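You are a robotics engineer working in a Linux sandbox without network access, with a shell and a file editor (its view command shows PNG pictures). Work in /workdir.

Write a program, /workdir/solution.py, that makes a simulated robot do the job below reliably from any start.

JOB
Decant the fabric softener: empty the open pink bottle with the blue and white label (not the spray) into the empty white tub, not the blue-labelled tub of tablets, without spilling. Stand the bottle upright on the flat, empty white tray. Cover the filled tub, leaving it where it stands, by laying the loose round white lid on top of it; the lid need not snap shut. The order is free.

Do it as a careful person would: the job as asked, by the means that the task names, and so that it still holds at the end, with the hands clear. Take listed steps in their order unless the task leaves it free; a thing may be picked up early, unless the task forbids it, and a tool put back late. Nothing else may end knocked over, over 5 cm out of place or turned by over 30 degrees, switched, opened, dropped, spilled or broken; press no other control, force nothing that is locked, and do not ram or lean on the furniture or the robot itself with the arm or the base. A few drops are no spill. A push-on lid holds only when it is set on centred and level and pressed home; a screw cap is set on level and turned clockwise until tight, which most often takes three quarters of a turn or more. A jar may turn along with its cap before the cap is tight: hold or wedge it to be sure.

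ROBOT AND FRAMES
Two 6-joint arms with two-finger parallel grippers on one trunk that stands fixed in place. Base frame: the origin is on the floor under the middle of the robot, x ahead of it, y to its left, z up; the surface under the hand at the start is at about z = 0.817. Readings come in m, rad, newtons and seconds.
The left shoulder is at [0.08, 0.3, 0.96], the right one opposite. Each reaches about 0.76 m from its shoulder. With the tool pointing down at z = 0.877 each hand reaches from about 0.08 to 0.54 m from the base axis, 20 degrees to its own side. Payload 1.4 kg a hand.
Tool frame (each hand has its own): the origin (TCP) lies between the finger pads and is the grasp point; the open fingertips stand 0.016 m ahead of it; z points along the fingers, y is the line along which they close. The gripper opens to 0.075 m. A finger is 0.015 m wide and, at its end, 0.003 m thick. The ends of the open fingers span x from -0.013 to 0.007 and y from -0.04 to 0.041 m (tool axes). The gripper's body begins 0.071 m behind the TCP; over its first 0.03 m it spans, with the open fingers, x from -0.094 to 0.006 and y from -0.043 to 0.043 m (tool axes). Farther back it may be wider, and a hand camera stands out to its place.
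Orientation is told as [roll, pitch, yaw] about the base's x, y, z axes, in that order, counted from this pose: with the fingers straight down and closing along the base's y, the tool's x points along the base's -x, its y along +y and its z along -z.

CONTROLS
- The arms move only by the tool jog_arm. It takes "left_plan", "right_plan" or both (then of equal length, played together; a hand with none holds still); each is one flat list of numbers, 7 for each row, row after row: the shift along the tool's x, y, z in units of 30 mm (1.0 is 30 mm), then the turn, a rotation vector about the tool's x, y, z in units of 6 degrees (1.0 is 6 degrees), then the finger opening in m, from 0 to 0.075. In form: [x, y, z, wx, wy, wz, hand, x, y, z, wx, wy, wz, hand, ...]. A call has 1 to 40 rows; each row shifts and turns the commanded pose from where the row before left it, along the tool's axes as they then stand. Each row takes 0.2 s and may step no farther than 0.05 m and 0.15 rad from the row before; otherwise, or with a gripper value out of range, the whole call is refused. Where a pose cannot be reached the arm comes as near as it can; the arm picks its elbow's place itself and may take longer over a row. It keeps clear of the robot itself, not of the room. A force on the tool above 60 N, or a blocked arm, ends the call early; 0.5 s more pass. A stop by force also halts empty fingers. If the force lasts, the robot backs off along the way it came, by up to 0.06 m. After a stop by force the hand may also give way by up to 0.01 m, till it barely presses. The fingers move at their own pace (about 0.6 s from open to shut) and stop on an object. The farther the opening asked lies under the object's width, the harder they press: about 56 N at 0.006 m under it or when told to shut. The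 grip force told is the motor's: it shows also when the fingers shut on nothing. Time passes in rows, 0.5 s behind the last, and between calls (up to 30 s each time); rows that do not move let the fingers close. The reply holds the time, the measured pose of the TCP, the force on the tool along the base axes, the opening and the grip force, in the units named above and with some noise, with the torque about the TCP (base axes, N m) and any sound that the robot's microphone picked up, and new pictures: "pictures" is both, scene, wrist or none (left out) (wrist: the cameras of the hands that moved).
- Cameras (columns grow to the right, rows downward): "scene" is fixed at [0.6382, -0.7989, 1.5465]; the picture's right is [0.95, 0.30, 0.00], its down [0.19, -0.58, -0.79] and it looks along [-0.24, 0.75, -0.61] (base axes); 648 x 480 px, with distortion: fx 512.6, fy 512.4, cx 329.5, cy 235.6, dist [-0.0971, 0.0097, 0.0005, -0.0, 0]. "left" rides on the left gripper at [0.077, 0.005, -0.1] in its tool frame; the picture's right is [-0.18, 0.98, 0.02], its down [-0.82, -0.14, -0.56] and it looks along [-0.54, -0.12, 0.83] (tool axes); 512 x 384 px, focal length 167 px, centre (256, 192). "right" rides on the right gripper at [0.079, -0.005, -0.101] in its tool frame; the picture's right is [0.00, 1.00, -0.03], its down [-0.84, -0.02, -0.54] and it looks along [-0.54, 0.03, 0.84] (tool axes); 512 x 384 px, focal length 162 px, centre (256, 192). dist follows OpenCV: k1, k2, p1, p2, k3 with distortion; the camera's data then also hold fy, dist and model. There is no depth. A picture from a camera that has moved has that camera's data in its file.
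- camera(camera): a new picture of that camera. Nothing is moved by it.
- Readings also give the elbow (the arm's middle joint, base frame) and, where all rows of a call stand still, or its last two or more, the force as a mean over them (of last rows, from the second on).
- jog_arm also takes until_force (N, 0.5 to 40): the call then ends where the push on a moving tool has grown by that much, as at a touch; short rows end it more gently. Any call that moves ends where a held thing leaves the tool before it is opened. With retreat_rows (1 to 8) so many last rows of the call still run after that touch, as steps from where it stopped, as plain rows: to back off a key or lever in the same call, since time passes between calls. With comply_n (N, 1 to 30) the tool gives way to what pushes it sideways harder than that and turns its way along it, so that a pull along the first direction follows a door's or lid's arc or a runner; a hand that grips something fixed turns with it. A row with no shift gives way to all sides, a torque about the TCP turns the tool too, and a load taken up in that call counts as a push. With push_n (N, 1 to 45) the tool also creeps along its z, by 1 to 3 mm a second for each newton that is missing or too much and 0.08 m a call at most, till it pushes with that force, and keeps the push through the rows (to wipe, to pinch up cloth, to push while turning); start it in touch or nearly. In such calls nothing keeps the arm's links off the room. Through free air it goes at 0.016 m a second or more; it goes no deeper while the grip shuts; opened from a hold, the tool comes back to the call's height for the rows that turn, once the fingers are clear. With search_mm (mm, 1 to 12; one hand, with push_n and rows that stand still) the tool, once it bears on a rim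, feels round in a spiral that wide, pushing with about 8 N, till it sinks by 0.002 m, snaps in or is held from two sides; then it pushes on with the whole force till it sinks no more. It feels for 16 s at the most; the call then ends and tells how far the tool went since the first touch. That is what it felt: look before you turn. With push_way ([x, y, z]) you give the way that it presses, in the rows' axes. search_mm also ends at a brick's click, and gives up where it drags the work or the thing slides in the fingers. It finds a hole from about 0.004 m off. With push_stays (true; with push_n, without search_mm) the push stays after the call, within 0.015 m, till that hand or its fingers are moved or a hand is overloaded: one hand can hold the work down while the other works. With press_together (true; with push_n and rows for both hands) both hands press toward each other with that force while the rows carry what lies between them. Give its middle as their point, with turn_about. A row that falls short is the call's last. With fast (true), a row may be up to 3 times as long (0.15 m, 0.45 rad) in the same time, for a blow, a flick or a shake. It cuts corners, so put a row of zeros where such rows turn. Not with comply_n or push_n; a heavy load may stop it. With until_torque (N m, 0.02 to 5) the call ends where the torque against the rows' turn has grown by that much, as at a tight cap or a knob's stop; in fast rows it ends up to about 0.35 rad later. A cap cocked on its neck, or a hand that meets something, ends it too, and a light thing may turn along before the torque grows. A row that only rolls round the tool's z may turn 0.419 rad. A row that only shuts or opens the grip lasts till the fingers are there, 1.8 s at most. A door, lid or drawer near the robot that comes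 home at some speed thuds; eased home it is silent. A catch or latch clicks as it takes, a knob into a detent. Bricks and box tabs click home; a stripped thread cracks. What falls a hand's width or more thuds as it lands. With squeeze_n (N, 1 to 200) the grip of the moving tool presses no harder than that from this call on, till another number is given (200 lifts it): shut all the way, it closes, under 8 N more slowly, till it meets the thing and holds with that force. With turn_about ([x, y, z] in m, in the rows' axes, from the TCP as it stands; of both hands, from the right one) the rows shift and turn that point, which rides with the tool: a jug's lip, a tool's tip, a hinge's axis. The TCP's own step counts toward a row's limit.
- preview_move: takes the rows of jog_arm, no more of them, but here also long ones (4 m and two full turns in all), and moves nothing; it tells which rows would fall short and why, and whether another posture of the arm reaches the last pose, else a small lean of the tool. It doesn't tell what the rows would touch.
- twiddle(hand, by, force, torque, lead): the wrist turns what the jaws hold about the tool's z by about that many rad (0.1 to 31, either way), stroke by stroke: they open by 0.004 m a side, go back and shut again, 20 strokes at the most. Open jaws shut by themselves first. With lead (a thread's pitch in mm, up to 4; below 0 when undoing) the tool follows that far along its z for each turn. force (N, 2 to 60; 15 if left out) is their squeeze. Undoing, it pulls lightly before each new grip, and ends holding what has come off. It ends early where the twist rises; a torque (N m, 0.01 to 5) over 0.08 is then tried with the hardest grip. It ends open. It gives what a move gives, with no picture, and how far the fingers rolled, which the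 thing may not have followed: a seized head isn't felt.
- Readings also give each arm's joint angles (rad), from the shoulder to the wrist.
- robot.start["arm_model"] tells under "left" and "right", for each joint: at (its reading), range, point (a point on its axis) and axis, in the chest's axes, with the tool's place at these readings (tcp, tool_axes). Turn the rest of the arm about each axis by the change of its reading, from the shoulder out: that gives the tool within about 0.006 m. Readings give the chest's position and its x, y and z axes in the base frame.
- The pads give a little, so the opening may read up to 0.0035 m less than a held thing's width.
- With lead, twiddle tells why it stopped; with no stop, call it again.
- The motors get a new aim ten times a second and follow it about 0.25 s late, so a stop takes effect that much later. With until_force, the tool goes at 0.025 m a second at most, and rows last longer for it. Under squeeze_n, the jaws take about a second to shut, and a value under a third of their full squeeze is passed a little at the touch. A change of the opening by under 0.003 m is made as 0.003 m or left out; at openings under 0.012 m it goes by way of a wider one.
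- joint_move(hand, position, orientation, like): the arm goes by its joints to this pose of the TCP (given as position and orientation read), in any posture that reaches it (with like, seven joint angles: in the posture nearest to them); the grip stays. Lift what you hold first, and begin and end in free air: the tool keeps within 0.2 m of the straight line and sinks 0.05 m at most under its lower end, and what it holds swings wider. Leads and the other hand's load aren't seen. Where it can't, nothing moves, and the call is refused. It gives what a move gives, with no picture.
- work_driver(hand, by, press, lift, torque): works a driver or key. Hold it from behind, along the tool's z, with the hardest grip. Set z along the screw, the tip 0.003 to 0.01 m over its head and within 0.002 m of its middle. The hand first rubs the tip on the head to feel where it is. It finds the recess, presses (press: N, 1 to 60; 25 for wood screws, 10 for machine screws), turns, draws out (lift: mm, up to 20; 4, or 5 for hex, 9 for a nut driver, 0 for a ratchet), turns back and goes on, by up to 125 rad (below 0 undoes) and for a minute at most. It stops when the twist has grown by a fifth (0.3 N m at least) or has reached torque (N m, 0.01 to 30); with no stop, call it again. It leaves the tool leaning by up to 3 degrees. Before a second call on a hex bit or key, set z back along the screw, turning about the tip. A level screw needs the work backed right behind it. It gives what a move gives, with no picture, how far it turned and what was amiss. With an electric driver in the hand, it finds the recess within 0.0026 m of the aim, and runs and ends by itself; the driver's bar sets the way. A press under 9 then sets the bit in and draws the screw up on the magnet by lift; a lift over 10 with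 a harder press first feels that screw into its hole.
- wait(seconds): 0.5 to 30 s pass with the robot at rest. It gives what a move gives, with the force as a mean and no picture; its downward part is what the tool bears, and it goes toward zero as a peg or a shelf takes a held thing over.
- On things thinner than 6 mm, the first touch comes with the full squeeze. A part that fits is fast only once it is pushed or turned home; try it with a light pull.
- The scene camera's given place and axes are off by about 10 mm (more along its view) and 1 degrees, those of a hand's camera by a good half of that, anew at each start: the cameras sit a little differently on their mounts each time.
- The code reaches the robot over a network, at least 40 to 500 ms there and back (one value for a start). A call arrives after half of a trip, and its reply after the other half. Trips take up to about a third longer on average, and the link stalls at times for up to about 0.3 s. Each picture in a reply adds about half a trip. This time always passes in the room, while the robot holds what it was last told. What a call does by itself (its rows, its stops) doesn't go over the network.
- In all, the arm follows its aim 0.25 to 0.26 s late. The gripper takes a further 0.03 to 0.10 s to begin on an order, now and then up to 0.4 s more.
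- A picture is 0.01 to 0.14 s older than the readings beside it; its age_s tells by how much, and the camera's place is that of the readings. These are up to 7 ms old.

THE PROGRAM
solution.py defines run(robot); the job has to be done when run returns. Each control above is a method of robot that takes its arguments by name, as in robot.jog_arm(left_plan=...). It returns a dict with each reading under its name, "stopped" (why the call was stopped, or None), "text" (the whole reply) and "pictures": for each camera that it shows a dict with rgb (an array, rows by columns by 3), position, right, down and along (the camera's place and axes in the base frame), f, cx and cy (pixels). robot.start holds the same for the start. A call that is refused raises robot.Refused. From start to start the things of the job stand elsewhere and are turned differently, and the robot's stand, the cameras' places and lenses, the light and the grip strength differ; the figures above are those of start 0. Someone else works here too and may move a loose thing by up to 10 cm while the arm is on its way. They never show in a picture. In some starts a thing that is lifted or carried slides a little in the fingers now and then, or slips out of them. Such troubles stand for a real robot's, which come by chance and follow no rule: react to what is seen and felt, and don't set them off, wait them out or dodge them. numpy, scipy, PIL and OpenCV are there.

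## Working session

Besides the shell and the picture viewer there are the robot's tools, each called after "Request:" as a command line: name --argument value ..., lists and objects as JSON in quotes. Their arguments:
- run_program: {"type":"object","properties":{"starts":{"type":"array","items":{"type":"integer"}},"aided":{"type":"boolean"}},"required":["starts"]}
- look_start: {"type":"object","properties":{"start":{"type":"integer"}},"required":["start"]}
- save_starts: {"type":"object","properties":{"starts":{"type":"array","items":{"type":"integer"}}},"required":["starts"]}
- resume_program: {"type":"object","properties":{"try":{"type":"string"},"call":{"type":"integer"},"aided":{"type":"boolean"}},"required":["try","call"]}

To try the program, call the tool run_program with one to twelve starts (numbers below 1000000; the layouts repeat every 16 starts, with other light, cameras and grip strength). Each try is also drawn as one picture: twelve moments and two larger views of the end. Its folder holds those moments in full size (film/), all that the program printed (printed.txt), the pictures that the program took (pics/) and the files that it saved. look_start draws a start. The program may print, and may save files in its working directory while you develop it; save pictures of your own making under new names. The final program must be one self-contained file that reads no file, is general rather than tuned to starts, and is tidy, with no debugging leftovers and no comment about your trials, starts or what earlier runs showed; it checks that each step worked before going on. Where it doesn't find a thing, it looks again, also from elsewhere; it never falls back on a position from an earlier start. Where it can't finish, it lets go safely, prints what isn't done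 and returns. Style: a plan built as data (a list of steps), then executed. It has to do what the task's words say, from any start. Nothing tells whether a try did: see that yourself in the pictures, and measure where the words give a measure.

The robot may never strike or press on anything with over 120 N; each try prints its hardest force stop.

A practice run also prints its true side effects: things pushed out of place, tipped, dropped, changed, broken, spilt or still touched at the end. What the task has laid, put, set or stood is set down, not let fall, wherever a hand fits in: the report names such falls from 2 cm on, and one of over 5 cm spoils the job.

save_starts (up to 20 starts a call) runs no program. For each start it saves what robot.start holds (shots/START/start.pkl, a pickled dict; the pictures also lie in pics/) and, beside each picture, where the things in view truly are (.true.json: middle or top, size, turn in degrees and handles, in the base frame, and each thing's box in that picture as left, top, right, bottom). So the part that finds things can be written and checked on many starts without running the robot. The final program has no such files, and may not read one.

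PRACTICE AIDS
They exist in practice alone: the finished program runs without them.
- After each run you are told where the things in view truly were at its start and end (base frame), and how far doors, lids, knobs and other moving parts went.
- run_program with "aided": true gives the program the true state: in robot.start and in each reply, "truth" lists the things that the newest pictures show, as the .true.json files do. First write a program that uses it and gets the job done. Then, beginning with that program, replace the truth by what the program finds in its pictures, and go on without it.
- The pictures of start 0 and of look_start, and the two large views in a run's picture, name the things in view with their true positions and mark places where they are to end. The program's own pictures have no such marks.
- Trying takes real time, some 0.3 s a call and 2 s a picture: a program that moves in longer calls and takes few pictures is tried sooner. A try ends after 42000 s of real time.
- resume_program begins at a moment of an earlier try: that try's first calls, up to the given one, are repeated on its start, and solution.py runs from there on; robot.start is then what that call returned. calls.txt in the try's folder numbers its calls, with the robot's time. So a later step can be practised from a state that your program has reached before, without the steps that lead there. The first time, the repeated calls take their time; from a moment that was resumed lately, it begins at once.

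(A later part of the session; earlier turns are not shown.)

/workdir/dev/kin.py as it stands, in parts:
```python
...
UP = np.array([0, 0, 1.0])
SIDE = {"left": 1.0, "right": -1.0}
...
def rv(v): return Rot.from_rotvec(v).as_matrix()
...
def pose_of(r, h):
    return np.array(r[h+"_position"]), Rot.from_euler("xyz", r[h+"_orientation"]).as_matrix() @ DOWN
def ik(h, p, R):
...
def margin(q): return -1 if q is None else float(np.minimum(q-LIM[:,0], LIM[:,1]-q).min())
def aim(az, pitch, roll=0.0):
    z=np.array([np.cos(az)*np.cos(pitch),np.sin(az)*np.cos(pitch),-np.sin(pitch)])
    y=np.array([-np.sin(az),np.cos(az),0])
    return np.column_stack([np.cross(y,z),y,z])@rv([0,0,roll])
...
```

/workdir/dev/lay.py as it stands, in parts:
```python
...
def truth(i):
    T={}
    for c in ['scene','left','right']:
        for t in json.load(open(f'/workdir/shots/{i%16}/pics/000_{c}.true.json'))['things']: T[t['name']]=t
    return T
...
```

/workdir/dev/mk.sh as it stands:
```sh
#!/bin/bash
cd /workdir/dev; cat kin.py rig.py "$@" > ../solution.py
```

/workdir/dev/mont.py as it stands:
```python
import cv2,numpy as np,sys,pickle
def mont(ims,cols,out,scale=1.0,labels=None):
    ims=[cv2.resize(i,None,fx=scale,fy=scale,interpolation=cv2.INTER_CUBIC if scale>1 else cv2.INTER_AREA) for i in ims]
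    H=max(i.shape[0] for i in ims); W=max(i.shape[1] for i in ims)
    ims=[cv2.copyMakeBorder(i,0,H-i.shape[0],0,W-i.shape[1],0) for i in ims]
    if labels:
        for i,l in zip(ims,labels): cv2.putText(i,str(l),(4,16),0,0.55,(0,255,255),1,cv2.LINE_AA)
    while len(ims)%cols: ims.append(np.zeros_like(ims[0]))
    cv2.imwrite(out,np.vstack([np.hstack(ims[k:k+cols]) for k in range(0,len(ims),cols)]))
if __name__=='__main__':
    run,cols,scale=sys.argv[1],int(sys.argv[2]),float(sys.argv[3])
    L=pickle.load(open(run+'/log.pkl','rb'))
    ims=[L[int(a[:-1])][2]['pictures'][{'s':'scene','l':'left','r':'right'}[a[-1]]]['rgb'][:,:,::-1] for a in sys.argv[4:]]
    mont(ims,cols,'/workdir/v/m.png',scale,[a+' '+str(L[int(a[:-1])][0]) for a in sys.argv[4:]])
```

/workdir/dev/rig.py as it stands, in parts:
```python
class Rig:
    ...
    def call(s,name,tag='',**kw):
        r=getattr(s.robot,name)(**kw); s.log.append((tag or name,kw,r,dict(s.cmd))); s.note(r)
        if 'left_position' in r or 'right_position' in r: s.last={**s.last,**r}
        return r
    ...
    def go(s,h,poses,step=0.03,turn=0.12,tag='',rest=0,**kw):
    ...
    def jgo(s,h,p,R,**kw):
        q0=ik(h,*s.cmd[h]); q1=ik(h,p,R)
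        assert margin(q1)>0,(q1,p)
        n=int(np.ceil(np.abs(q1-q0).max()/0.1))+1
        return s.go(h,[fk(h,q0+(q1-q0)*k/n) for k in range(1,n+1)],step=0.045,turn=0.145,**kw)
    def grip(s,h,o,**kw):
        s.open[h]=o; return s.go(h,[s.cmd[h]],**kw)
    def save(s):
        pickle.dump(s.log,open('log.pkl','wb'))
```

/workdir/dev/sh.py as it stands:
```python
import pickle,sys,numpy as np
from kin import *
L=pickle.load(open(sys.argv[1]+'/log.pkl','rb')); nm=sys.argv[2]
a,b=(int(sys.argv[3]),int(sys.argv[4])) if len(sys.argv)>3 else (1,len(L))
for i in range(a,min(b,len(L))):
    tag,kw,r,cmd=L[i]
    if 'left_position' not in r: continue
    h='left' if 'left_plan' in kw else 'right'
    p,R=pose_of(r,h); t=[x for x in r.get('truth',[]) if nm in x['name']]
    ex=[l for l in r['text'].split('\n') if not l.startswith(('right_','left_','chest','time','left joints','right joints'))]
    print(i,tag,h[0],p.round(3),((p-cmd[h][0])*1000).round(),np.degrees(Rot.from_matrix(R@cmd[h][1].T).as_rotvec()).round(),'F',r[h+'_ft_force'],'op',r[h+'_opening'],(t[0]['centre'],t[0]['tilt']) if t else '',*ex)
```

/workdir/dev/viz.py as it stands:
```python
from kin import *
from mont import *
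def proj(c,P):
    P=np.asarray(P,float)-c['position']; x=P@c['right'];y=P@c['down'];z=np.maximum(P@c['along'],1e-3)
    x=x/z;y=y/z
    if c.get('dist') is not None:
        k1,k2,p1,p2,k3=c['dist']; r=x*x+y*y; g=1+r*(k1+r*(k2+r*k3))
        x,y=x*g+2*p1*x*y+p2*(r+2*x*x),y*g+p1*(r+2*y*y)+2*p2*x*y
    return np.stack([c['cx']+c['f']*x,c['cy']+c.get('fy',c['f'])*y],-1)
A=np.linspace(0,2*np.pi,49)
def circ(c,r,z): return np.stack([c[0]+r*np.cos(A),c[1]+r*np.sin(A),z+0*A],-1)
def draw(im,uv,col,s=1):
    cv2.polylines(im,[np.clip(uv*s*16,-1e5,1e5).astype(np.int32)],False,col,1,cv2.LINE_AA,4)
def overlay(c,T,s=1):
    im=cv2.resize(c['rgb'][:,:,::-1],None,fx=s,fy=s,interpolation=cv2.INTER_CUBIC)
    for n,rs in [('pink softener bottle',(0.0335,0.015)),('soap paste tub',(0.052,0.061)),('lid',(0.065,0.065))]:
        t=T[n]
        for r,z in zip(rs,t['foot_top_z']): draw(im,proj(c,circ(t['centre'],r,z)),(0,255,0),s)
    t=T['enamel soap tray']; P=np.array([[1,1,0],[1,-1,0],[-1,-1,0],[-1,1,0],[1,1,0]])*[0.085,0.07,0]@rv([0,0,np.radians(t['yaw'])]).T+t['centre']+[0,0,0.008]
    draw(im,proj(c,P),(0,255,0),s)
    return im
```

View /workdir/v/m.png

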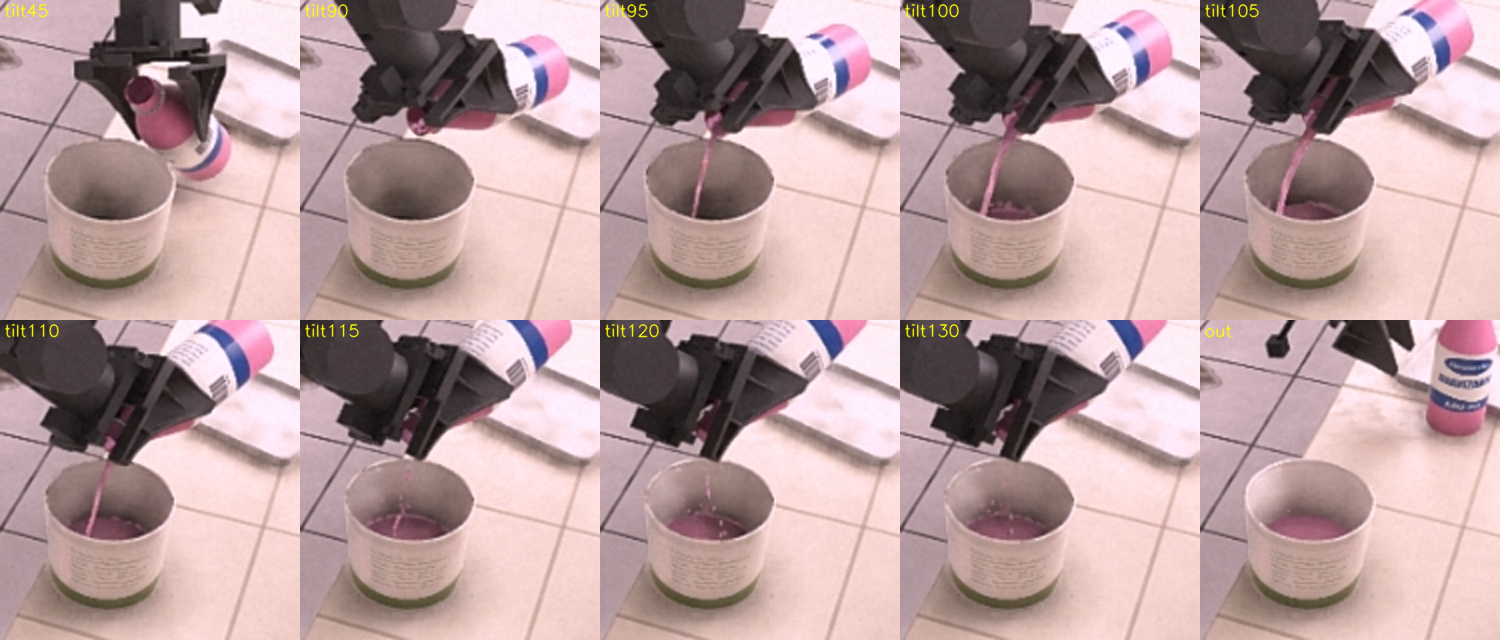

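```bash
cd /workdir/dev && cat > e3.py <<'EOF'
NB,NT,NY,NL='pink softener bottle','soap paste tub','enamel soap tray','lid'
rad=np.radians
def run(robot):
    g=Rig(robot); h='right'
    try:
        l=np.array(g.T[NL]['centre']); z0=g.T['lid']['foot_top_z'][0]; t=np.array(g.T[NT]['centre'])
        R=aim(rad(30),rad(12),rad(90)); G=l+[-0.065,0,0]
        g.jgo('left',np.array([0.46,0.10,0.95]),aim(rad(-70),rad(25),rad(0)))
        g.open[h]=0.04
        g.jgo(h,G+[-0.05,0,0.06],aim(rad(20),rad(30),rad(90)),tag='pre')
        g.jgo(h,G+[-0.035,0,0],R,tag='pre2',pictures='both')
        g.go(h,[(G,R)],step=0.005,tag='in',pictures='both')
        g.grip(h,0.025,tag='part',pictures='wrist')
        g.grip(h,0.0,squeeze_n=20,rest=2,tag='shut',pictures='both')
        g.go(h,[(G+[0,0,0.03],R)],step=0.005,tag='lift',pictures='both')
        g.go(h,[(G+[0,0,0.16],R)],step=0.02,tag='lift',pictures='both')
        R2=aim(rad(45),rad(5),rad(90))
        p,Rm=pose_of(g.last,h); rel=Rm.T@(np.array(g.T[NL]['centre'])-p); print('rel',rel)
        C=np.array([t[0],t[1],z0+0.097]); P=C-R2@rel
        g.go(h,[(P+[0,0,0.04],R2)],step=0.02,tag='over',pictures='both')
        for dz in (0.025,0.018,0.012,0.008,0.004,0.0,-0.004):
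            P[:2]+=0.7*(C-np.array(g.T[NL]['centre']))[:2]
            g.go(h,[(P+[0,0,dz],R2)],step=0.005,rest=2,tag='down',pictures='wrist')
        g.call('camera',camera='left')
        for o in (0.012,0.016):
            g.grip(h,o,tag='open',pictures='both'); g.call('camera',camera='left')
        P=g.cmd[h][0]; a=np.array([np.cos(rad(45)),np.sin(rad(45)),0])
        for d in (0.005,0.01,0.015,0.02,0.03,0.05):
            g.go(h,[(P-a*d,R2)],step=0.005,tag='out',pictures='wrist')
        g.call('camera',camera='left')
    finally: g.save()
EOF
./mk.sh e3.py; python3 -c "
from kin import *
rad=np.radians
l=np.array([0.465,-0.332,0.822]);G=l+[-0.065,0,0];R=aim(rad(30),rad(12),rad(90))
print(ik('left',np.array([0.46,0.10,0.95]),aim(rad(-70),rad(25),rad(0))))
for p,Q in [(G+[-0.05,0,0.06],aim(rad(20),rad(30),rad(90))),(G+[-0.035,0,0],R),(G,R),(G+[0,0,0.16],R),(np.array([0.509,-0.071,0.914])-[0.063,0.017,0],aim(rad(45),rad(5),rad(90))),(np.array([0.509,-0.071,0.914])-[0.098,0.052,0],aim(rad(45),rad(5),rad(90)))]: print(ik('right',p,Q).round(2))
"
```

```text
[ 0.21059026  0.22706724  2.02757281  0.03687645  0.69502231 -0.59347615]
[-0.63 -0.03  2.8  -0.39  0.77  0.94]
[-0.68  0.8   2.71 -1.4   0.42  1.07]
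[-0.6   0.81  2.61 -1.39  0.49  1.16]
[-0.6  -0.    2.58 -0.55  0.49  1.16]
[ 0.21  0.59  2.53 -1.44  1.    1.51]
[ 0.11  0.54  2.69 -1.55  0.9   1.5 ]
```

Request:
run_program --starts '[0]' --aided true

```text
start 0: the program ran to its end; ended at 53 s after 28 calls; force stops 0; side effects: paste tub was pushed out of place; paste tub is still touched; paste tub/cap is still touched; picture: runs/005_start0/film.png
truly, at the start (base frame, m): pink softener bottle middle [0.628, 0.057, 0.911], turned 9.0 degrees; soap paste tub middle [0.509, -0.071, 0.866], turned 144.0 degrees; enamel soap tray middle [0.615, 0.24, 0.825], turned 156.0 degrees; lid middle [0.465, -0.332, 0.822], turned 175.0 degrees; scrub brush middle [0.701, -0.168, 0.836], turned -150.0 degrees; jaw of peg tray one middle [0.774, 0.192, 0.826], turned to -0.0 degrees (shut 0.0, open 17.0); red clothes peg middle [0.783, 0.188, 0.826], turned -98.0 degrees; jaw of peg tray two middle [0.766, 0.101, 0.826], turned to -0.0 degrees (shut 0.0, open 17.0); jaw of peg tray three middle [0.804, 0.189, 0.826], turned to -0.0 degrees (shut 0.0, open 17.0); beige clothes peg middle [0.776, 0.099, 0.826], turned -93.0 degrees; green clothes peg middle [0.813, 0.186, 0.826], turned -95.0 degrees; tablet drawer middle [0.698, 0.516, 0.646], slid to 0.0 (shut 0.0, open 0.368); wad of soap ends middle [0.762, -0.559, 0.839], turned -95.0 degrees
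truly, at the end (base frame, m): pink softener bottle middle [0.628, 0.057, 0.911], turned 9.0 degrees; soap paste tub middle [0.486, -0.088, 0.88], turned 151.0 degrees; enamel soap tray middle [0.615, 0.24, 0.825], turned 156.0 degrees; lid middle [0.467, -0.097, 0.932], turned -163.0 degrees; scrub brush middle [0.701, -0.168, 0.836], turned -150.0 degrees; jaw of peg tray two middle [0.766, 0.101, 0.826], turned to -0.0 degrees (shut 0.0, open 17.0); beige clothes peg middle [0.776, 0.099, 0.826], turned -93.0 degrees; jaw of peg tray one middle [0.774, 0.192, 0.826], turned to -0.0 degrees (shut 0.0, open 17.0); red clothes peg middle [0.783, 0.188, 0.826], turned -98.0 degrees; jaw of peg tray four middle [0.797, 0.099, 0.826], turned to -0.0 degrees (shut 0.0, open 17.0); yellow clothes peg middle [0.806, 0.096, 0.826], turned -97.0 degrees; jaw of peg tray three middle [0.804, 0.189, 0.826], turned to -0.0 degrees (shut 0.0, open 17.0); blue soap bar middle [0.789, -0.042, 0.832], turned -94.0 degrees; peg tray middle [0.819, 0.14, 0.834], turned -95.0 degrees; green clothes peg middle [0.813, 0.186, 0.826], turned -95.0 degrees; jaw of peg tray six middle [0.826, 0.097, 0.826], turned to -0.0 degrees (shut 0.0, open 17.0)
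truly, parts that move: jaw of peg tray one turns from 0 (shut) to 17 (open) degrees: -0 at the start, -0 to -0 on the way, -0 at the end; jaw of peg tray two turns from 0 (shut) to 17 (open) degrees: -0 at the start, -0 to -0 on the way, -0 at the end; jaw of peg tray three turns from 0 (shut) to 17 (open) degrees: -0 at the start, -0 to -0 on the way, -0 at the end; tablet drawer slides from 0 (shut) to 368 (open) mm: 0 at the start, 0 to 0 on the way, 0 at the end; jaw of peg tray four turns from 0 (shut) to 17 (open) degrees: -0 at the start, -0 to -0 on the way, -0 at the end; jaw of peg tray six turns from 0 (shut) to 17 (open) degrees: -0 at the start, -0 to -0 on the way, -0 at the end
rr [ 0.3 -0.6  2.4] [-0.3 -0.6  0.1] F [-0.4, -0.2, 1.1] op 0.0402 0.0
5 part right t 14.7 p [ 0.4005 -0.3327  0.8239] err [ 0.5 -0.7  1.9] [-0.1 -0.4  0.1] F [-1.0, 0.6, 0.6] op 0.025 0.1
6 shut right t 17.5 p [ 0.4025 -0.3321  0.8314] err [ 2.5 -0.1  9.4] [-0.  -2.2  0.9] F [0.4, 0.4, 2.8] op 0.0105 21.0
7 lift right t 20.1 p [ 0.4004 -0.3326  0.8512] err [ 0.4 -0.6 -0.8] [0.2 0.2 0.2] F [1.0, -1.3, 1.0] op 0.009 33.6
8 lift right t 22.7 p [ 0.3977 -0.3302  0.9776] err [-2.3  1.8 -4.4] [0.6 0.7 0.1] F [1.1, 0.9, -4.7] op 0.0086 33.9
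rel [-0.03132511 -0.00226973  0.05575012]
9 over right t 26.4 p [ 0.4443 -0.0892  0.9605] err [-3.4 -1.2 -0.6] [-0.3  0.3 -0.2] F [-3.7, -1.6, 2.7] op 0.0086 34.3
10 down right t 28.8 p [ 0.4457 -0.0842  0.9462] err [-2.7 -1.8  0.1] [-0.4  0.3 -0.1] F [-2.1, -0.7, 1.6] op 0.0086 34.1
11 down right t 30.6 p [ 0.4459 -0.0814  0.9387] err [-1.8 -1.1 -0.4] [-0.4  0.3 -0.1] F [-2.3, -1.5, 1.7] op 0.0086 34.0
12 down right t 32.4 p [ 0.446  -0.0812  0.9328] err [-1.  -0.9 -0.3] [-0.4  0.1 -0.1] F [-1.7, -0.5, 2.1] op 0.0086 33.9
13 down right t 34.0 p [ 0.4461 -0.0814  0.9305] err [-0.2 -0.4  1.4] [-0.3 -0.4 -0.2] F [-0.4, 0.6, 2.9] op 0.0086 33.8
14 down right t 35.5 p [ 0.4465 -0.0822  0.9302] err [ 0.9 -0.5  5.1] [-0.1 -1.  -0.2] F [-0.9, 0.3, 2.5] op 0.0086 33.5
15 down right t 37.1 p [ 0.4463 -0.082   0.9299] err [2.1 0.4 8.8] [ 0.2 -1.8 -0.2] F [1.1, -0.5, 2.7] op 0.0086 33.2
16 down right t 38.7 p [ 0.4461 -0.0826  0.9297] err [ 3.3  0.5 12.6] [ 0.4 -2.5 -0.3] F [0.4, 0.7, 3.0] op 0.0086 34.0
18 open right t 40.9 p [ 0.4455 -0.0827  0.931 ] err [ 2.7  0.4 13.9] [ 0.8 -2.7  0.1] F [-0.8, 0.5, 4.0] op 0.0117 0.1
20 open right t 42.9 p [ 0.4456 -0.0825  0.9328] err [ 2.8  0.6 15.7] [ 1.  -3.1  0.1] F [0.2, -0.7, 5.3] op 0.0152 0.0
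22 out right t 45.0 p [ 0.442  -0.0845  0.9323] err [ 2.7  2.1 15.2] [ 1.1 -3.3  0.1] F [1.7, 1.9, 2.4] op 0.0152 0.0
23 out right t 46.2 p [ 0.4375 -0.0871  0.9314] err [ 1.8  3.1 14.3] [ 1.2 -3.3  0.6] F [1.2, 1.9, -1.0] op 0.0152 0.1
24 out right t 47.7 p [ 0.4335 -0.09    0.9309] err [ 1.3  3.7 13.8] [ 1.2 -3.1  0.7] F [1.8, 1.7, -0.3] op 0.0152 0.1
25 out right t 49.1 p [ 0.4301 -0.0932  0.9303] err [ 1.4  4.  13.2] [ 1.3 -3.2  0.9] F [1.7, 3.1, -2.5] op 0.0152 0.1
26 out right t 50.4 p [ 0.4233 -0.1     0.9285] err [ 1.7  4.3 11.4] [ 1.2 -2.5  0.7] F [2.7, 3.1, -2.2] op 0.0152 0.2
27 out right t 52.2 p [ 0.4101 -0.116   0.9245] err [2.6 2.4 7.4] [ 0.5 -1.4  0.4] F [3.0, 2.9, -5.7] op 0.0156 1.3
```

```bash
cd /workdir && python3 dev/sh.py runs/005_start0 lid 4 29 | sed 's/\] \[[^]]*\] \[[^]]*\] F/] F/'; python3 - <<'EOF'
import sys; sys.path.insert(0,'dev')
from mont import *
L=pickle.load(open('runs/005_start0/log.pkl','rb'))
P=lambda i,c:L[i][2]['pictures'][c]['rgb'][:,:,::-1]
ims=[np.ascontiguousarray(np.rot90(P(i,'right')[90:330,180:340])) for i in (4,6,8,9,13,20,24)]+[np.ascontiguousarray(P(21,'left')[::-1,::-1][150:310,140:380]),P(20,'scene')[170:330,230:470]]
mont(ims,3,'v/m.png',2.1,[4,6,8,9,13,20,24,21,20])
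EOF
```

```text
4 in r [ 0.4   -0.333  0.824] F [-0.4, -0.2, 1.1] op 0.0402 ([0.465, -0.332, 0.822], 0)
5 part r [ 0.4   -0.333  0.824] F [-1.0, 0.6, 0.6] op 0.025 ([0.465, -0.332, 0.822], 0)
6 shut r [ 0.402 -0.332  0.831] F [0.4, 0.4, 2.8] op 0.0105 ([0.467, -0.332, 0.829], 6)
7 lift r [ 0.4   -0.333  0.851] F [1.0, -1.3, 1.0] op 0.009 ([0.463, -0.333, 0.839], 12)
8 lift r [ 0.398 -0.33   0.978] F [1.1, 0.9, -4.7] op 0.0086 ([0.46, -0.33, 0.963], 12)
9 over r [ 0.444 -0.089  0.96 ] F [-3.7, -1.6, 2.7] op 0.0086 ([0.508, -0.079, 0.949], 7)
10 down r [ 0.446 -0.084  0.946] F [-2.1, -0.7, 1.6] op 0.0086 ([0.51, -0.074, 0.935], 7)
11 down r [ 0.446 -0.081  0.939] F [-2.3, -1.5, 1.7] op 0.0086 ([0.51, -0.071, 0.928], 7)
12 down r [ 0.446 -0.081  0.933] F [-1.7, -0.5, 2.1] op 0.0086 ([0.51, -0.07, 0.922], 7)
13 down r [ 0.446 -0.081  0.93 ] F [-0.4, 0.6, 2.9] op 0.0086 ([0.51, -0.07, 0.92], 7)
14 down r [ 0.446 -0.082  0.93 ] F [-0.9, 0.3, 2.5] op 0.0086 ([0.511, -0.07, 0.921], 7)
15 down r [ 0.446 -0.082  0.93 ] F [1.1, -0.5, 2.7] op 0.0086 ([0.511, -0.07, 0.922], 6)
16 down r [ 0.446 -0.083  0.93 ] F [0.4, 0.7, 3.0] op 0.0086 ([0.51, -0.07, 0.922], 6)
18 open r [ 0.446 -0.083  0.931] F [-0.8, 0.5, 4.0] op 0.0117 ([0.51, -0.07, 0.919], 6)
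20 open r [ 0.446 -0.082  0.933] F [0.2, -0.7, 5.3] op 0.0152 ([0.51, -0.07, 0.919], 6)
22 out r [ 0.442 -0.084  0.932] F [1.7, 1.9, 2.4] op 0.0152 ([0.506, -0.071, 0.921], 5)
23 out r [ 0.438 -0.087  0.931] F [1.2, 1.9, -1.0] op 0.0152 ([0.501, -0.073, 0.923], 3)
24 out r [ 0.434 -0.09   0.931] F [1.8, 1.7, -0.3] op 0.0152 ([0.497, -0.076, 0.925], 3)
25 out r [ 0.43  -0.093  0.93 ] F [1.7, 3.1, -2.5] op 0.0152 ([0.493, -0.078, 0.926], 4)
26 out r [ 0.423 -0.1    0.928] F [2.7, 3.1, -2.2] op 0.0152 ([0.484, -0.082, 0.929], 8)
27 out r [ 0.41  -0.116  0.924] F [3.0, 2.9, -5.7] op 0.0156 ([0.468, -0.096, 0.932], 15)
```

View /workdir/v/m.png

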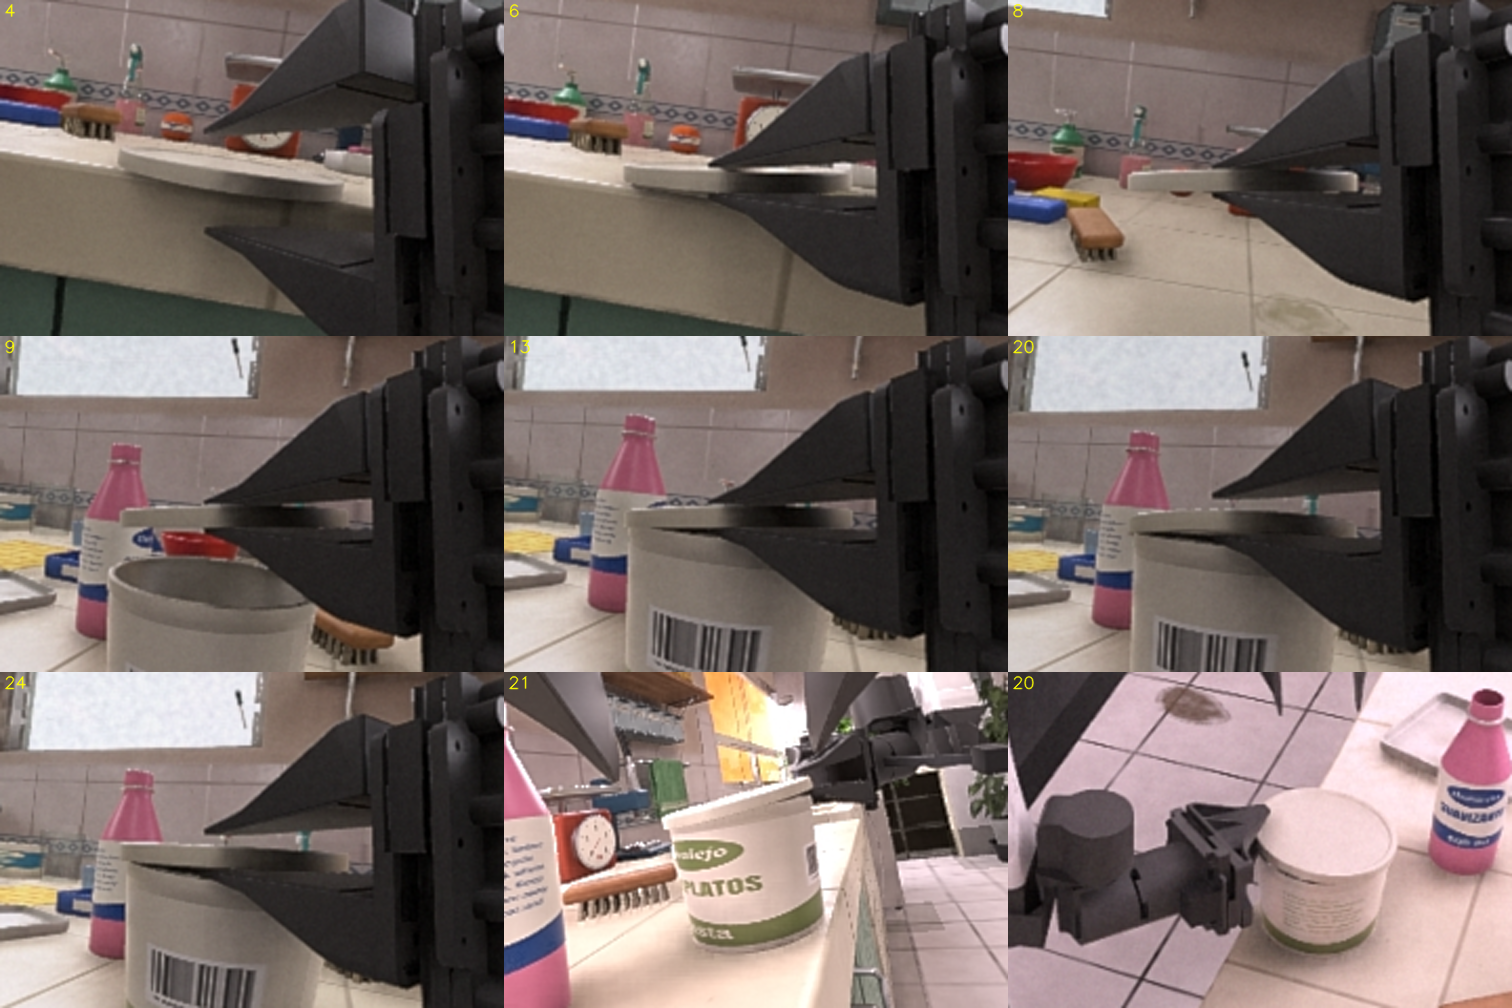

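```bash
cd /workdir/dev && cat > man.py <<'EOF'
from viz import *
def axes_of(c):
    U,_,V=np.linalg.svd(np.column_stack([c['right'],c['down'],c['along']])); return U@V
def rays(c,uv):
    K=np.array([[c['f'],0,c['cx']-0.5],[0,c.get('fy',c['f']),c['cy']-0.5],[0,0,1]])
    xy=cv2.undistortPoints(np.asarray(uv,float).reshape(-1,1,2),K,np.asarray(c.get('dist',np.zeros(5)),float)).reshape(-1,2)
    r=np.column_stack([xy,np.ones(len(xy))]); return r/np.linalg.norm(r,axis=1,keepdims=True)
def segs(c,wrist):
    g=cv2.cvtColor(c['rgb'],cv2.COLOR_RGB2GRAY)
    g=(255*(g/255.)**0.7).astype(np.uint8)
    S=cv2.createLineSegmentDetector(cv2.LSD_REFINE_STD,0.8,0.6,1.2).detect(g)[0].reshape(-1,4)
    ln=np.hypot(*(S[:,:2]-S[:,2:]).T); k=ln>14; S=S[k]; ln=ln[k]
    return S,ln
def level(c,R0,yaw,free_yaw=False,sig=np.radians(4),span=9):
    S,ln=segs(c,True)
    a,b=rays(c,S[:,:2]),rays(c,S[:,2:]); n=np.cross(a,b); n/=np.linalg.norm(n,axis=1,keepdims=True); m=a+b; m/=np.linalg.norm(m,axis=1,keepdims=True)
    W=rv([0,0,yaw]); Q=W.T@R0
    gr=np.radians(np.arange(-span,span+0.1,1.5)); G=np.stack(np.meshgrid(gr,gr,gr),-1).reshape(-1,3)
    Qs=rv(G)@Q
    e=np.abs(Qs@n.T)/np.sqrt(np.maximum(1-(Qs@m.T)**2,0.02))
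    sc=(np.exp(-0.5*(e.min(1)/0.022)**2)*np.minimum(ln,100)).sum(1)
    Q=Qs[np.argmax(sc*np.exp(-0.02*(G**2).sum(1)/sig**2))]
    sd=0.003+0.25/ln
    for tol in (0.02,0.012,0.008,0.004,0.002,0,0,0):
        N=n@Q.T; s=np.sqrt(np.maximum(1-(m@Q.T)**2,0.02)); E=N/s; k=np.abs(E).argmin(1); i=np.arange(len(k))
        r=E[i,k]; J=np.cross(N,np.eye(3)[k])/s[i,k,None]
        w=np.maximum(1-(r/(3*(sd+tol)))**2,0)**2/sd**2
        H=J.T@(J*w[:,None])+np.eye(3)/sig**2
        Q=rv(-np.linalg.solve(H,J.T@(w*r)))@Q
    return W@Q,np.degrees(np.sqrt(np.diag(np.linalg.inv(H)))),(S,k,w>0)
if __name__=='__main__':
    np.set_printoptions(precision=2,suppress=True,linewidth=200)
    from lay import *
    for i in range(20):
        s=pickle.load(open(f'../shots/{i}/start.pkl','rb')); yaw=np.radians(truth(i)[NL]['yaw']%360-180)
        o=[]
        for h in ('scene','left','right'):
            c=s['pictures'][h]; R0=axes_of(c); R,sd,_=level(c,R0,yaw)
            o+=[np.degrees(Rot.from_matrix(R@R0.T).as_rotvec()),sd.max().round(2)]
        print(i,np.degrees(yaw).round(),*o)
    for run in ('003','004','005'):
        L=pickle.load(open(f'../runs/{run}_start0/log.pkl','rb'))
        for i,(tag,kw,r,cmd) in enumerate(L):
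            for h,c in r['pictures'].items():
                if h!='scene' and (run!='003' or i>17) and i%2==0:
                    R0=axes_of(c); R,sd,_=level(c,R0,np.radians(-5)); print(run,i,tag,h,np.degrees(Rot.from_matrix(R@R0.T).as_rotvec()),sd.max().round(2),np.degrees(Rot.from_matrix(pose_of(r,h)[1].T@R@R0.T@pose_of(r,h)[1]).as_rotvec()) if 'left_position' in r else '')
EOF
time python3 man.py
```

```text
0 -5.0 [-0.84  0.26 -0.58] 0.08 [ 0.36  0.51 -2.52] 0.07 [0.6  0.75 3.49] 0.08
1 -3.0 [-0.79  1.37  1.22] 0.08 [1.6  2.06 2.89] 0.08 [0.64 3.9  3.4 ] 0.06
2 -4.0 [-0.29  0.31  0.06] 0.07 [ 0.92 -0.12  1.99] 0.09 [-0.69 -0.67  0.77] 0.07
3 7.0 [-0.19  0.72 -0.65] 0.07 [ 1.26 -1.68 -0.82] 0.07 [0.25 0.62 1.12] 0.08
4 5.0 [-0.39  1.43  0.26] 0.07 [-1.69  0.98 -1.33] 0.09 [-0.38 -2.4  -1.65] 0.07
5 -4.0 [-0.46  0.19 -1.21] 0.09 [1.82 2.36 1.41] 0.07 [-0.08  1.13 -0.9 ] 0.07
6 5.0 [ 0.13 -0.57  0.99] 0.07 [-0.15  1.   -0.44] 0.08 [ 1.73 -3.14  5.23] 0.06
7 4.0 [ 0.29 -0.27  1.53] 0.09 [-1.9  -2.93 -2.46] 0.07 [-3.41  1.13  0.82] 0.06
8 -4.0 [ 0.03  0.   -1.05] 0.07 [ 1.57 -1.27  0.13] 0.08 [-0.02 -1.   -2.22] 0.06
9 2.0 [-0.72  0.19  0.51] 0.07 [-0.11  0.16 -0.36] 0.08 [-0.52  0.84  2.25] 0.07
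10 -6.0 [ 1.29 -0.23 -0.14] 0.08 [-0.27  2.46  1.43] 0.08 [-1.14 -0.69  0.97] 0.08
11 -2.0 [ 0.7   0.46 -0.48] 0.08 [-1.54 -0.78  2.45] 0.08 [-0.77 -3.85  0.13] 0.08
12 -7.0 [-0.09 -0.69  0.91] 0.07 [-0.79 -1.23  1.74] 0.08 [-1.32 -1.34  0.8 ] 0.08
13 2.0 [-0.47  0.06  0.43] 0.07 [-1.25 -3.87  0.54] 0.08 [ 2.81 -0.64 -0.52] 0.07
14 -5.0 [ 0.04 -0.06 -0.2 ] 0.06 [1.3  3.23 4.21] 0.08 [-2.45  0.72 -1.16] 0.07
15 6.0 [ 0.38 -0.39  0.53] 0.08 [ 2.28  1.44 -2.33] 0.08 [ 0.29  4.39 -2.71] 0.08
16 -5.0 [ 0.07 -0.65 -0.57] 0.07 [ 0.13  0.13 -1.54] 0.08 [0.04 0.08 3.28] 0.07
17 -3.0 [-0.3   0.55  0.37] 0.08 [1.75 2.82 2.45] 0.07 [0.47 4.   3.46] 0.07
18 -4.0 [ 0.09 -1.51  0.35] 0.12 [0.91 0.33 1.72] 0.07 [-0.18 -0.09  0.78] 0.07
19 7.0 [ 1.01  0.67 -0.25] 0.08 [ 0.49 -1.01 -0.42] 0.1 [0.11 0.79 1.51] 0.07
003 18 lookl right [0.69 0.71 3.6 ] 0.08 [-0.69  0.69 -3.61]
003 20 lookl right [-1.8  -0.68  2.74] 0.09 [-0.04  0.54 -3.3 ]
003 22 lookl right [-2.08 -2.73  0.83] 0.13 [-1.02  0.57 -3.33]
003 24 lookl right [-2.23 -2.4  -0.25] 0.15 [-0.67 -0.62 -3.16]
003 26 lookl right [-2.33 -2.4   0.01] 0.13 [-0.63 -0.26 -3.28]
004 0 start right [0.6  0.75 3.49] 0.08 [-0.61  0.72 -3.5 ]
004 0 start left [ 0.36  0.51 -2.52] 0.07 [-0.36  0.49  2.52]
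004 2 pre left [ 2.69  0.05 -0.42] 0.13 [-0.48  1.1   2.45]
004 4 in left [ 2.64 -0.12 -0.47] 0.16 [-0.38  0.92  2.49]
004 6 lift left [ 2.84  0.15 -0.68] 0.12 [-0.51  1.26  2.59]
004 8 tilt45 left [ 1.52 -0.88 -1.57] 0.1 [0.33 1.1  2.05]
004 10 tilt70 left [ 1.92 -0.78 -1.7 ] 0.11 [0.02 1.15 2.42]
004 12 tilt85 left [ 2.11 -0.29 -1.91] 0.12 [0.08 0.92 2.71]
004 14 tilt95 left [ 2.21 -0.13 -1.78] 0.13 [-0.04  0.9   2.69]
004 16 tilt105 left [ 2.29 -0.23 -1.64] 0.15 [-0.39  0.97  2.62]
004 18 tilt115 left [ 2.63 -0.17 -1.67] 0.17 [-0.66  1.08  2.86]
004 20 tilt130 left [ 2.76  0.12 -1.39] 0.13 [-0.41  1.06  2.87]
004 22 over left [ 2.16  0.44 -1.09] 0.12 [0.14 0.93 2.27]
004 24 down left [ 2.08  0.27 -0.46] 0.11 [-0.23  0.63  2.04]
004 26 down left [ 2.13  0.03 -0.56] 0.09 [-0.05  0.42  2.16]
004 28 down left [ 2.08  0.11 -0.3 ] 0.1 [-0.23  0.46  2.04]
004 30 out left [ 2.08  0.46 -0.9 ] 0.1 [-0.11  0.8   2.16]
005 0 start right [0.6  0.75 3.49] 0.08 [-0.61  0.72 -3.5 ]
005 0 start left [ 0.36  0.51 -2.52] 0.07 [-0.36  0.49  2.52]
005 4 in right [-2.71 -1.76  0.45] 0.13 [-0.17 -0.21 -3.25]
005 6 shut right [-2.61 -1.51  0.69] 0.14 [ 0.04  0.16 -3.09]
005 8 lift right [-2.77 -1.52  0.79] 0.12 [ 0.09  0.1  -3.25]
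005 10 down right [-3.5  -2.2   0.02] 0.13 [ 0.91 -0.36 -4.02]
005 12 down right [-3.55 -2.17  0.16] 0.12 [ 0.96 -0.22 -4.04]
005 14 down right [-3.5  -1.88  0.24] 0.13 [ 1.13 -0.04 -3.81]
005 16 down right [-3.5  -2.2   0.07] 0.08 [ 0.9  -0.11 -4.03]
005 18 open right [-3.37 -2.2   0.12] 0.08 [ 0.82 -0.04 -3.94]
005 20 open right [-3.45 -2.12  0.21] 0.12 [ 0.93  0.09 -3.95]
005 22 out right [-3.37 -2.36  0.29] 0.08 [ 0.71  0.18 -4.06]
005 24 out right [-3.42 -2.3   0.45] 0.08 [ 0.83  0.33 -4.05]
005 26 out right [-3.32 -2.58  0.42] 0.08 [ 0.56  0.25 -4.18]
005 28 camera left [ 1.67 -1.3  -0.53] 0.08 
real	0m4.510s
user	0m4.339s
sys	0m0.412s
```

```bash
cd /workdir/dev && python3 -c "
from man import *
L=pickle.load(open('../runs/003_start0/log.pkl','rb'))
c=L[15][2]['pictures']['left']
a=cv2.resize(c['rgb'][165:335,130:470,::-1],None,fx=3,fy=3,interpolation=cv2.INTER_CUBIC); a=(255*(a/255.)**0.6).astype(np.uint8)
# levelled virtual views
def virt(c,tgt,f,W,H):
    R,_,_=level(c,axes_of(c),np.radians(-5)); d=tgt-c['position']; dz=d[2]; d[2]=0; D=np.linalg.norm(d); d/=D
    u,v=np.meshgrid(np.arange(W)-W/2,np.arange(H)-H/2)
    X=d+np.cross(d,UP)*(u/f/D)[...,None]+UP*((-v/f+dz)/D)[...,None]
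    X=X@R; m=X[...,:2]/X[...,2:]*c['f']+[c['cx']-0.5,c['cy']-0.5]
    return cv2.remap(c['rgb'][:,:,::-1],m.astype(np.float32),None,cv2.INTER_CUBIC)
b=virt(c,np.array([0.628,0.057,0.92]),2200,300,510)
t=virt(L[14][2]['pictures']['left'],np.array([0.509,-0.071,0.88]),3000,480,480)
y=virt(L[13][2]['pictures']['left'],np.array([0.64,0.2,0.83]),3000,840,480)
cv2.imwrite('../v/m.png',np.vstack([np.hstack([a,b]),np.hstack([t,y])]))
"
```

```text
(no output)
```

View /workdir/v/m.png

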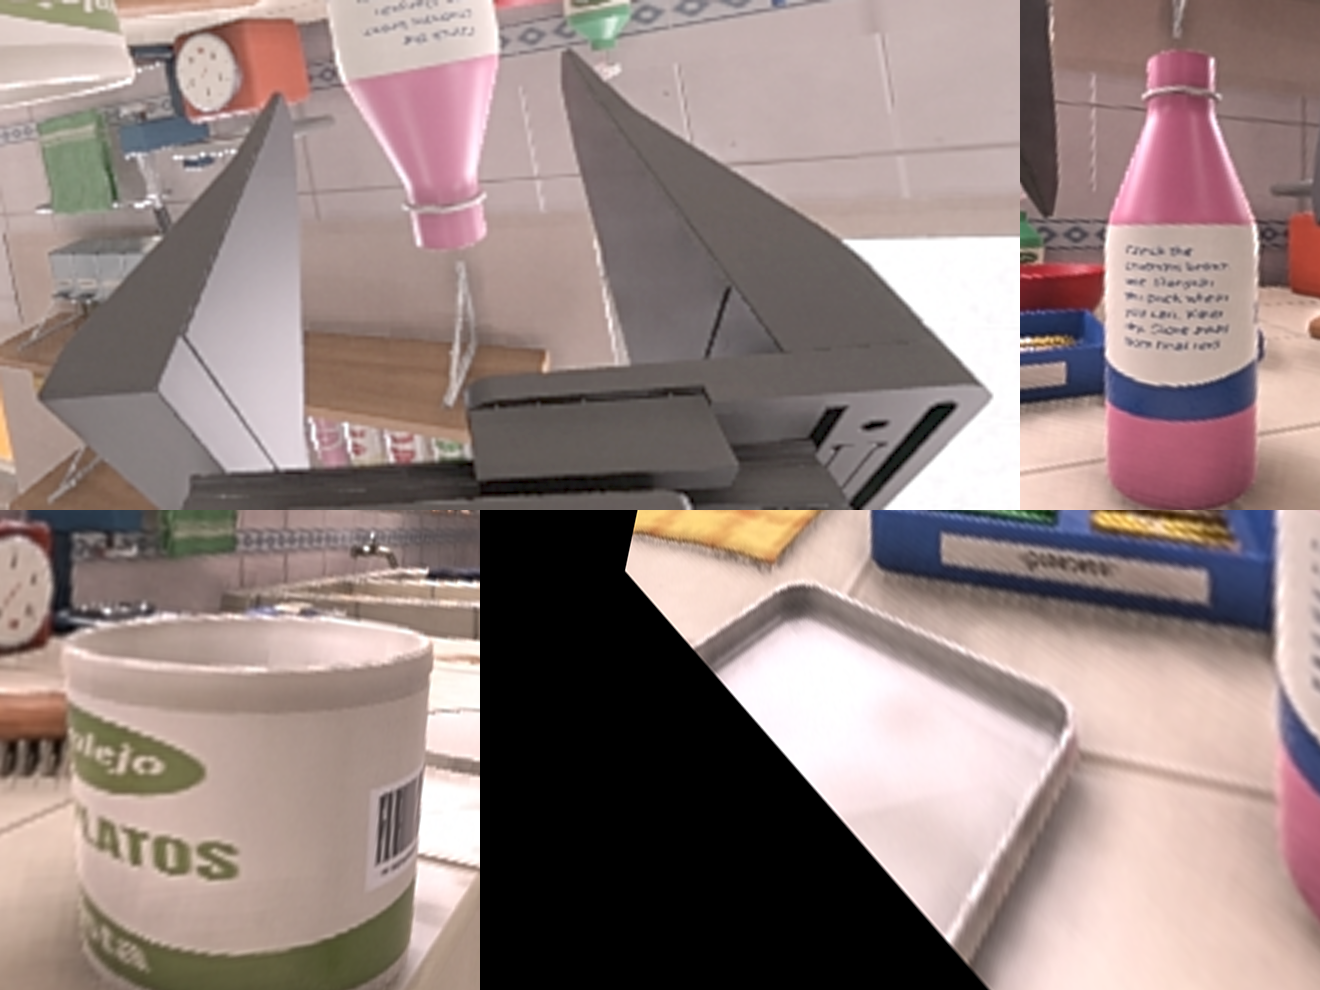

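Request:
save_starts --starts '[20,21,22,23,24,25,26,27,28,29,30,31,32,33,34,35,36,37,38,39]'

```text
shots/20: start.pkl, pics/000_scene.true.json, pics/000_right.true.json, pics/000_left.true.json
shots/21: start.pkl, pics/000_scene.true.json, pics/000_right.true.json, pics/000_left.true.json
shots/22: start.pkl, pics/000_scene.true.json, pics/000_right.true.json, pics/000_left.true.json
shots/23: start.pkl, pics/000_scene.true.json, pics/000_right.true.json, pics/000_left.true.json
shots/24: start.pkl, pics/000_scene.true.json, pics/000_right.true.json, pics/000_left.true.json
shots/25: start.pkl, pics/000_scene.true.json, pics/000_right.true.json, pics/000_left.true.json
shots/26: start.pkl, pics/000_scene.true.json, pics/000_right.true.json, pics/000_left.true.json
shots/27: start.pkl, pics/000_scene.true.json, pics/000_right.true.json, pics/000_left.true.json
shots/28: start.pkl, pics/000_scene.true.json, pics/000_right.true.json, pics/000_left.true.json
shots/29: start.pkl, pics/000_scene.true.json, pics/000_right.true.json, pics/000_left.true.json
shots/30: start.pkl, pics/000_scene.true.json, pics/000_right.true.json, pics/000_left.true.json
shots/31: start.pkl, pics/000_scene.true.json, pics/000_right.true.json, pics/000_left.true.json
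shots/32: start.pkl, pics/000_scene.true.json, pics/000_right.true.json, pics/000_left.true.json
shots/33: start.pkl, pics/000_scene.true.json, pics/000_right.true.json, pics/000_left.true.json
shots/34: start.pkl, pics/000_scene.true.json, pics/000_right.true.json, pics/000_left.true.json
shots/35: start.pkl, pics/000_scene.true.json, pics/000_right.true.json, pics/000_left.true.json
shots/36: start.pkl, pics/000_scene.true.json, pics/000_right.true.json, pics/000_left.true.json
shots/37: start.pkl, pics/000_scene.true.json, pics/000_right.true.json, pics/000_left.true.json
shots/38: start.pkl, pics/000_scene.true.json, pics/000_right.true.json, pics/000_left.true.json
shots/39: start.pkl, pics/000_scene.true.json, pics/000_right.true.json, pics/000_left.true.json
```

```bash
cd /workdir/dev && cat > e4.py <<'EOF'
NB,NT,NY,NL='pink softener bottle','soap paste tub','enamel soap tray','lid'
rad=np.radians
def run(robot):
    import io,contextlib
    g=Rig(robot)
    def feas(h,f,p0,m=0.08):
        for pitch in range(p0,90):
            p,R=f(rad(pitch))
            if margin(ik(h,p,R))>m: return p,R
        for pitch in range(p0,0,-1):
            p,R=f(rad(pitch))
            if margin(ik(h,p,R))>m: return p,R
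    try:
      with contextlib.redirect_stdout(io.StringIO()):
        C=lambda n:np.array(g.T[n]['centre']); z0=g.T['lid']['foot_top_z'][0]
        park=lambda h,**k:g.jgo(h,np.array([0.26,0.36*SIDE[h],0.98]),aim(rad(17)*SIDE[h],rad(85)),tag='park',**k)
        surv=lambda h,**k:g.jgo(h,np.array([0.45,0.20*SIDE[h],1.065]),aim(rad(-14)*SIDE[h],rad(63)),tag='survey',**k)
        park('left',pictures='wrist'); park('right',pictures='both')
        h='left'; surv(h,pictures='wrist')
        g.jgo(h,np.array([0.40,0.25,1.0]),aim(rad(-10),rad(45)))
        for back in (0.11,0.065):
            b=C(NB); az=np.arctan2(b[1]-0.3,b[0]-0.06)
            g.jgo(h,*feas(h,lambda ph:(np.array([b[0],b[1],z0+0.1])-back*aim(az,ph)[:,2],aim(az,ph)),18),tag='bottle',pictures='both')
        g.jgo(h,np.array([0.36,0.2,1.0]),aim(rad(-18),rad(45))); park(h)
        h='right'; surv(h,pictures='wrist')
        g.jgo(h,np.array([0.40,-0.3,1.0]),aim(0,rad(70)))
        g.jgo(h,C(NL)+[-0.01,0,0.12],aim(0,rad(70)),tag='lidtop',pictures='both')
        g.open[h]=0.04; G=C(NL)+[-0.065,0,0]
        g.jgo(h,G+[-0.05,0,0.06],aim(rad(20),rad(30),rad(90)),tag='lidnear',pictures='wrist'); G=C(NL)+[-0.065,0,0]
        g.jgo(h,*feas(h,lambda ph:(G+[-0.03,0,0],aim(rad(28)+np.arctan2(G[1]+0.3,G[0])*0.7,ph,rad(90))),10),tag='lidpre',pictures='both')
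        g.go(h,[(g.cmd[h][0]+[0,0,0.16],g.cmd[h][1])])
        t=C(NT); az=np.arctan2(t[1]+0.3,t[0]-0.06)+0.3
        g.go(h,[(np.array([t[0],t[1],z0+0.15])-0.063*aim(az-0.5,0)[:,2],aim(az,rad(10),rad(90)))],tag='tub',pictures='both')
    finally: g.save()
    for l in g.log:
        if 'reach' in l[2]['text'] or l[2]['stopped']: print(l[0],l[2]['stopped'],[x for x in l[2]['text'].split('\n') if 'reach' in x])
EOF
./mk.sh e4.py; python3 -c "
import pickle,numpy as np
P=np.array([pickle.load(open(f'../shots/{i}/start.pkl','rb'))['pictures']['scene']['position'] for i in range(40)]); print(P[np.argsort(P[:,0])][:10].round(2), P.max(0))"; df -h /workdir | tail -1
```

```text
[[ 0.07  0.62  1.76]
 [ 0.22  0.6   1.82]
 [ 0.25 -0.99  1.93]
 [ 0.48  0.69  1.77]
 [ 0.52 -0.96  1.98]
 [ 0.55 -0.81  1.6 ]
 [ 0.56  0.86  1.6 ]
 [ 0.6   0.67  1.72]
 [ 0.63 -0.79  1.5 ]
 [ 0.64 -0.8   1.55]] [1.1818 0.8573 2.0453]
/dev/vda        252G  1.7G   80G   2% /
```

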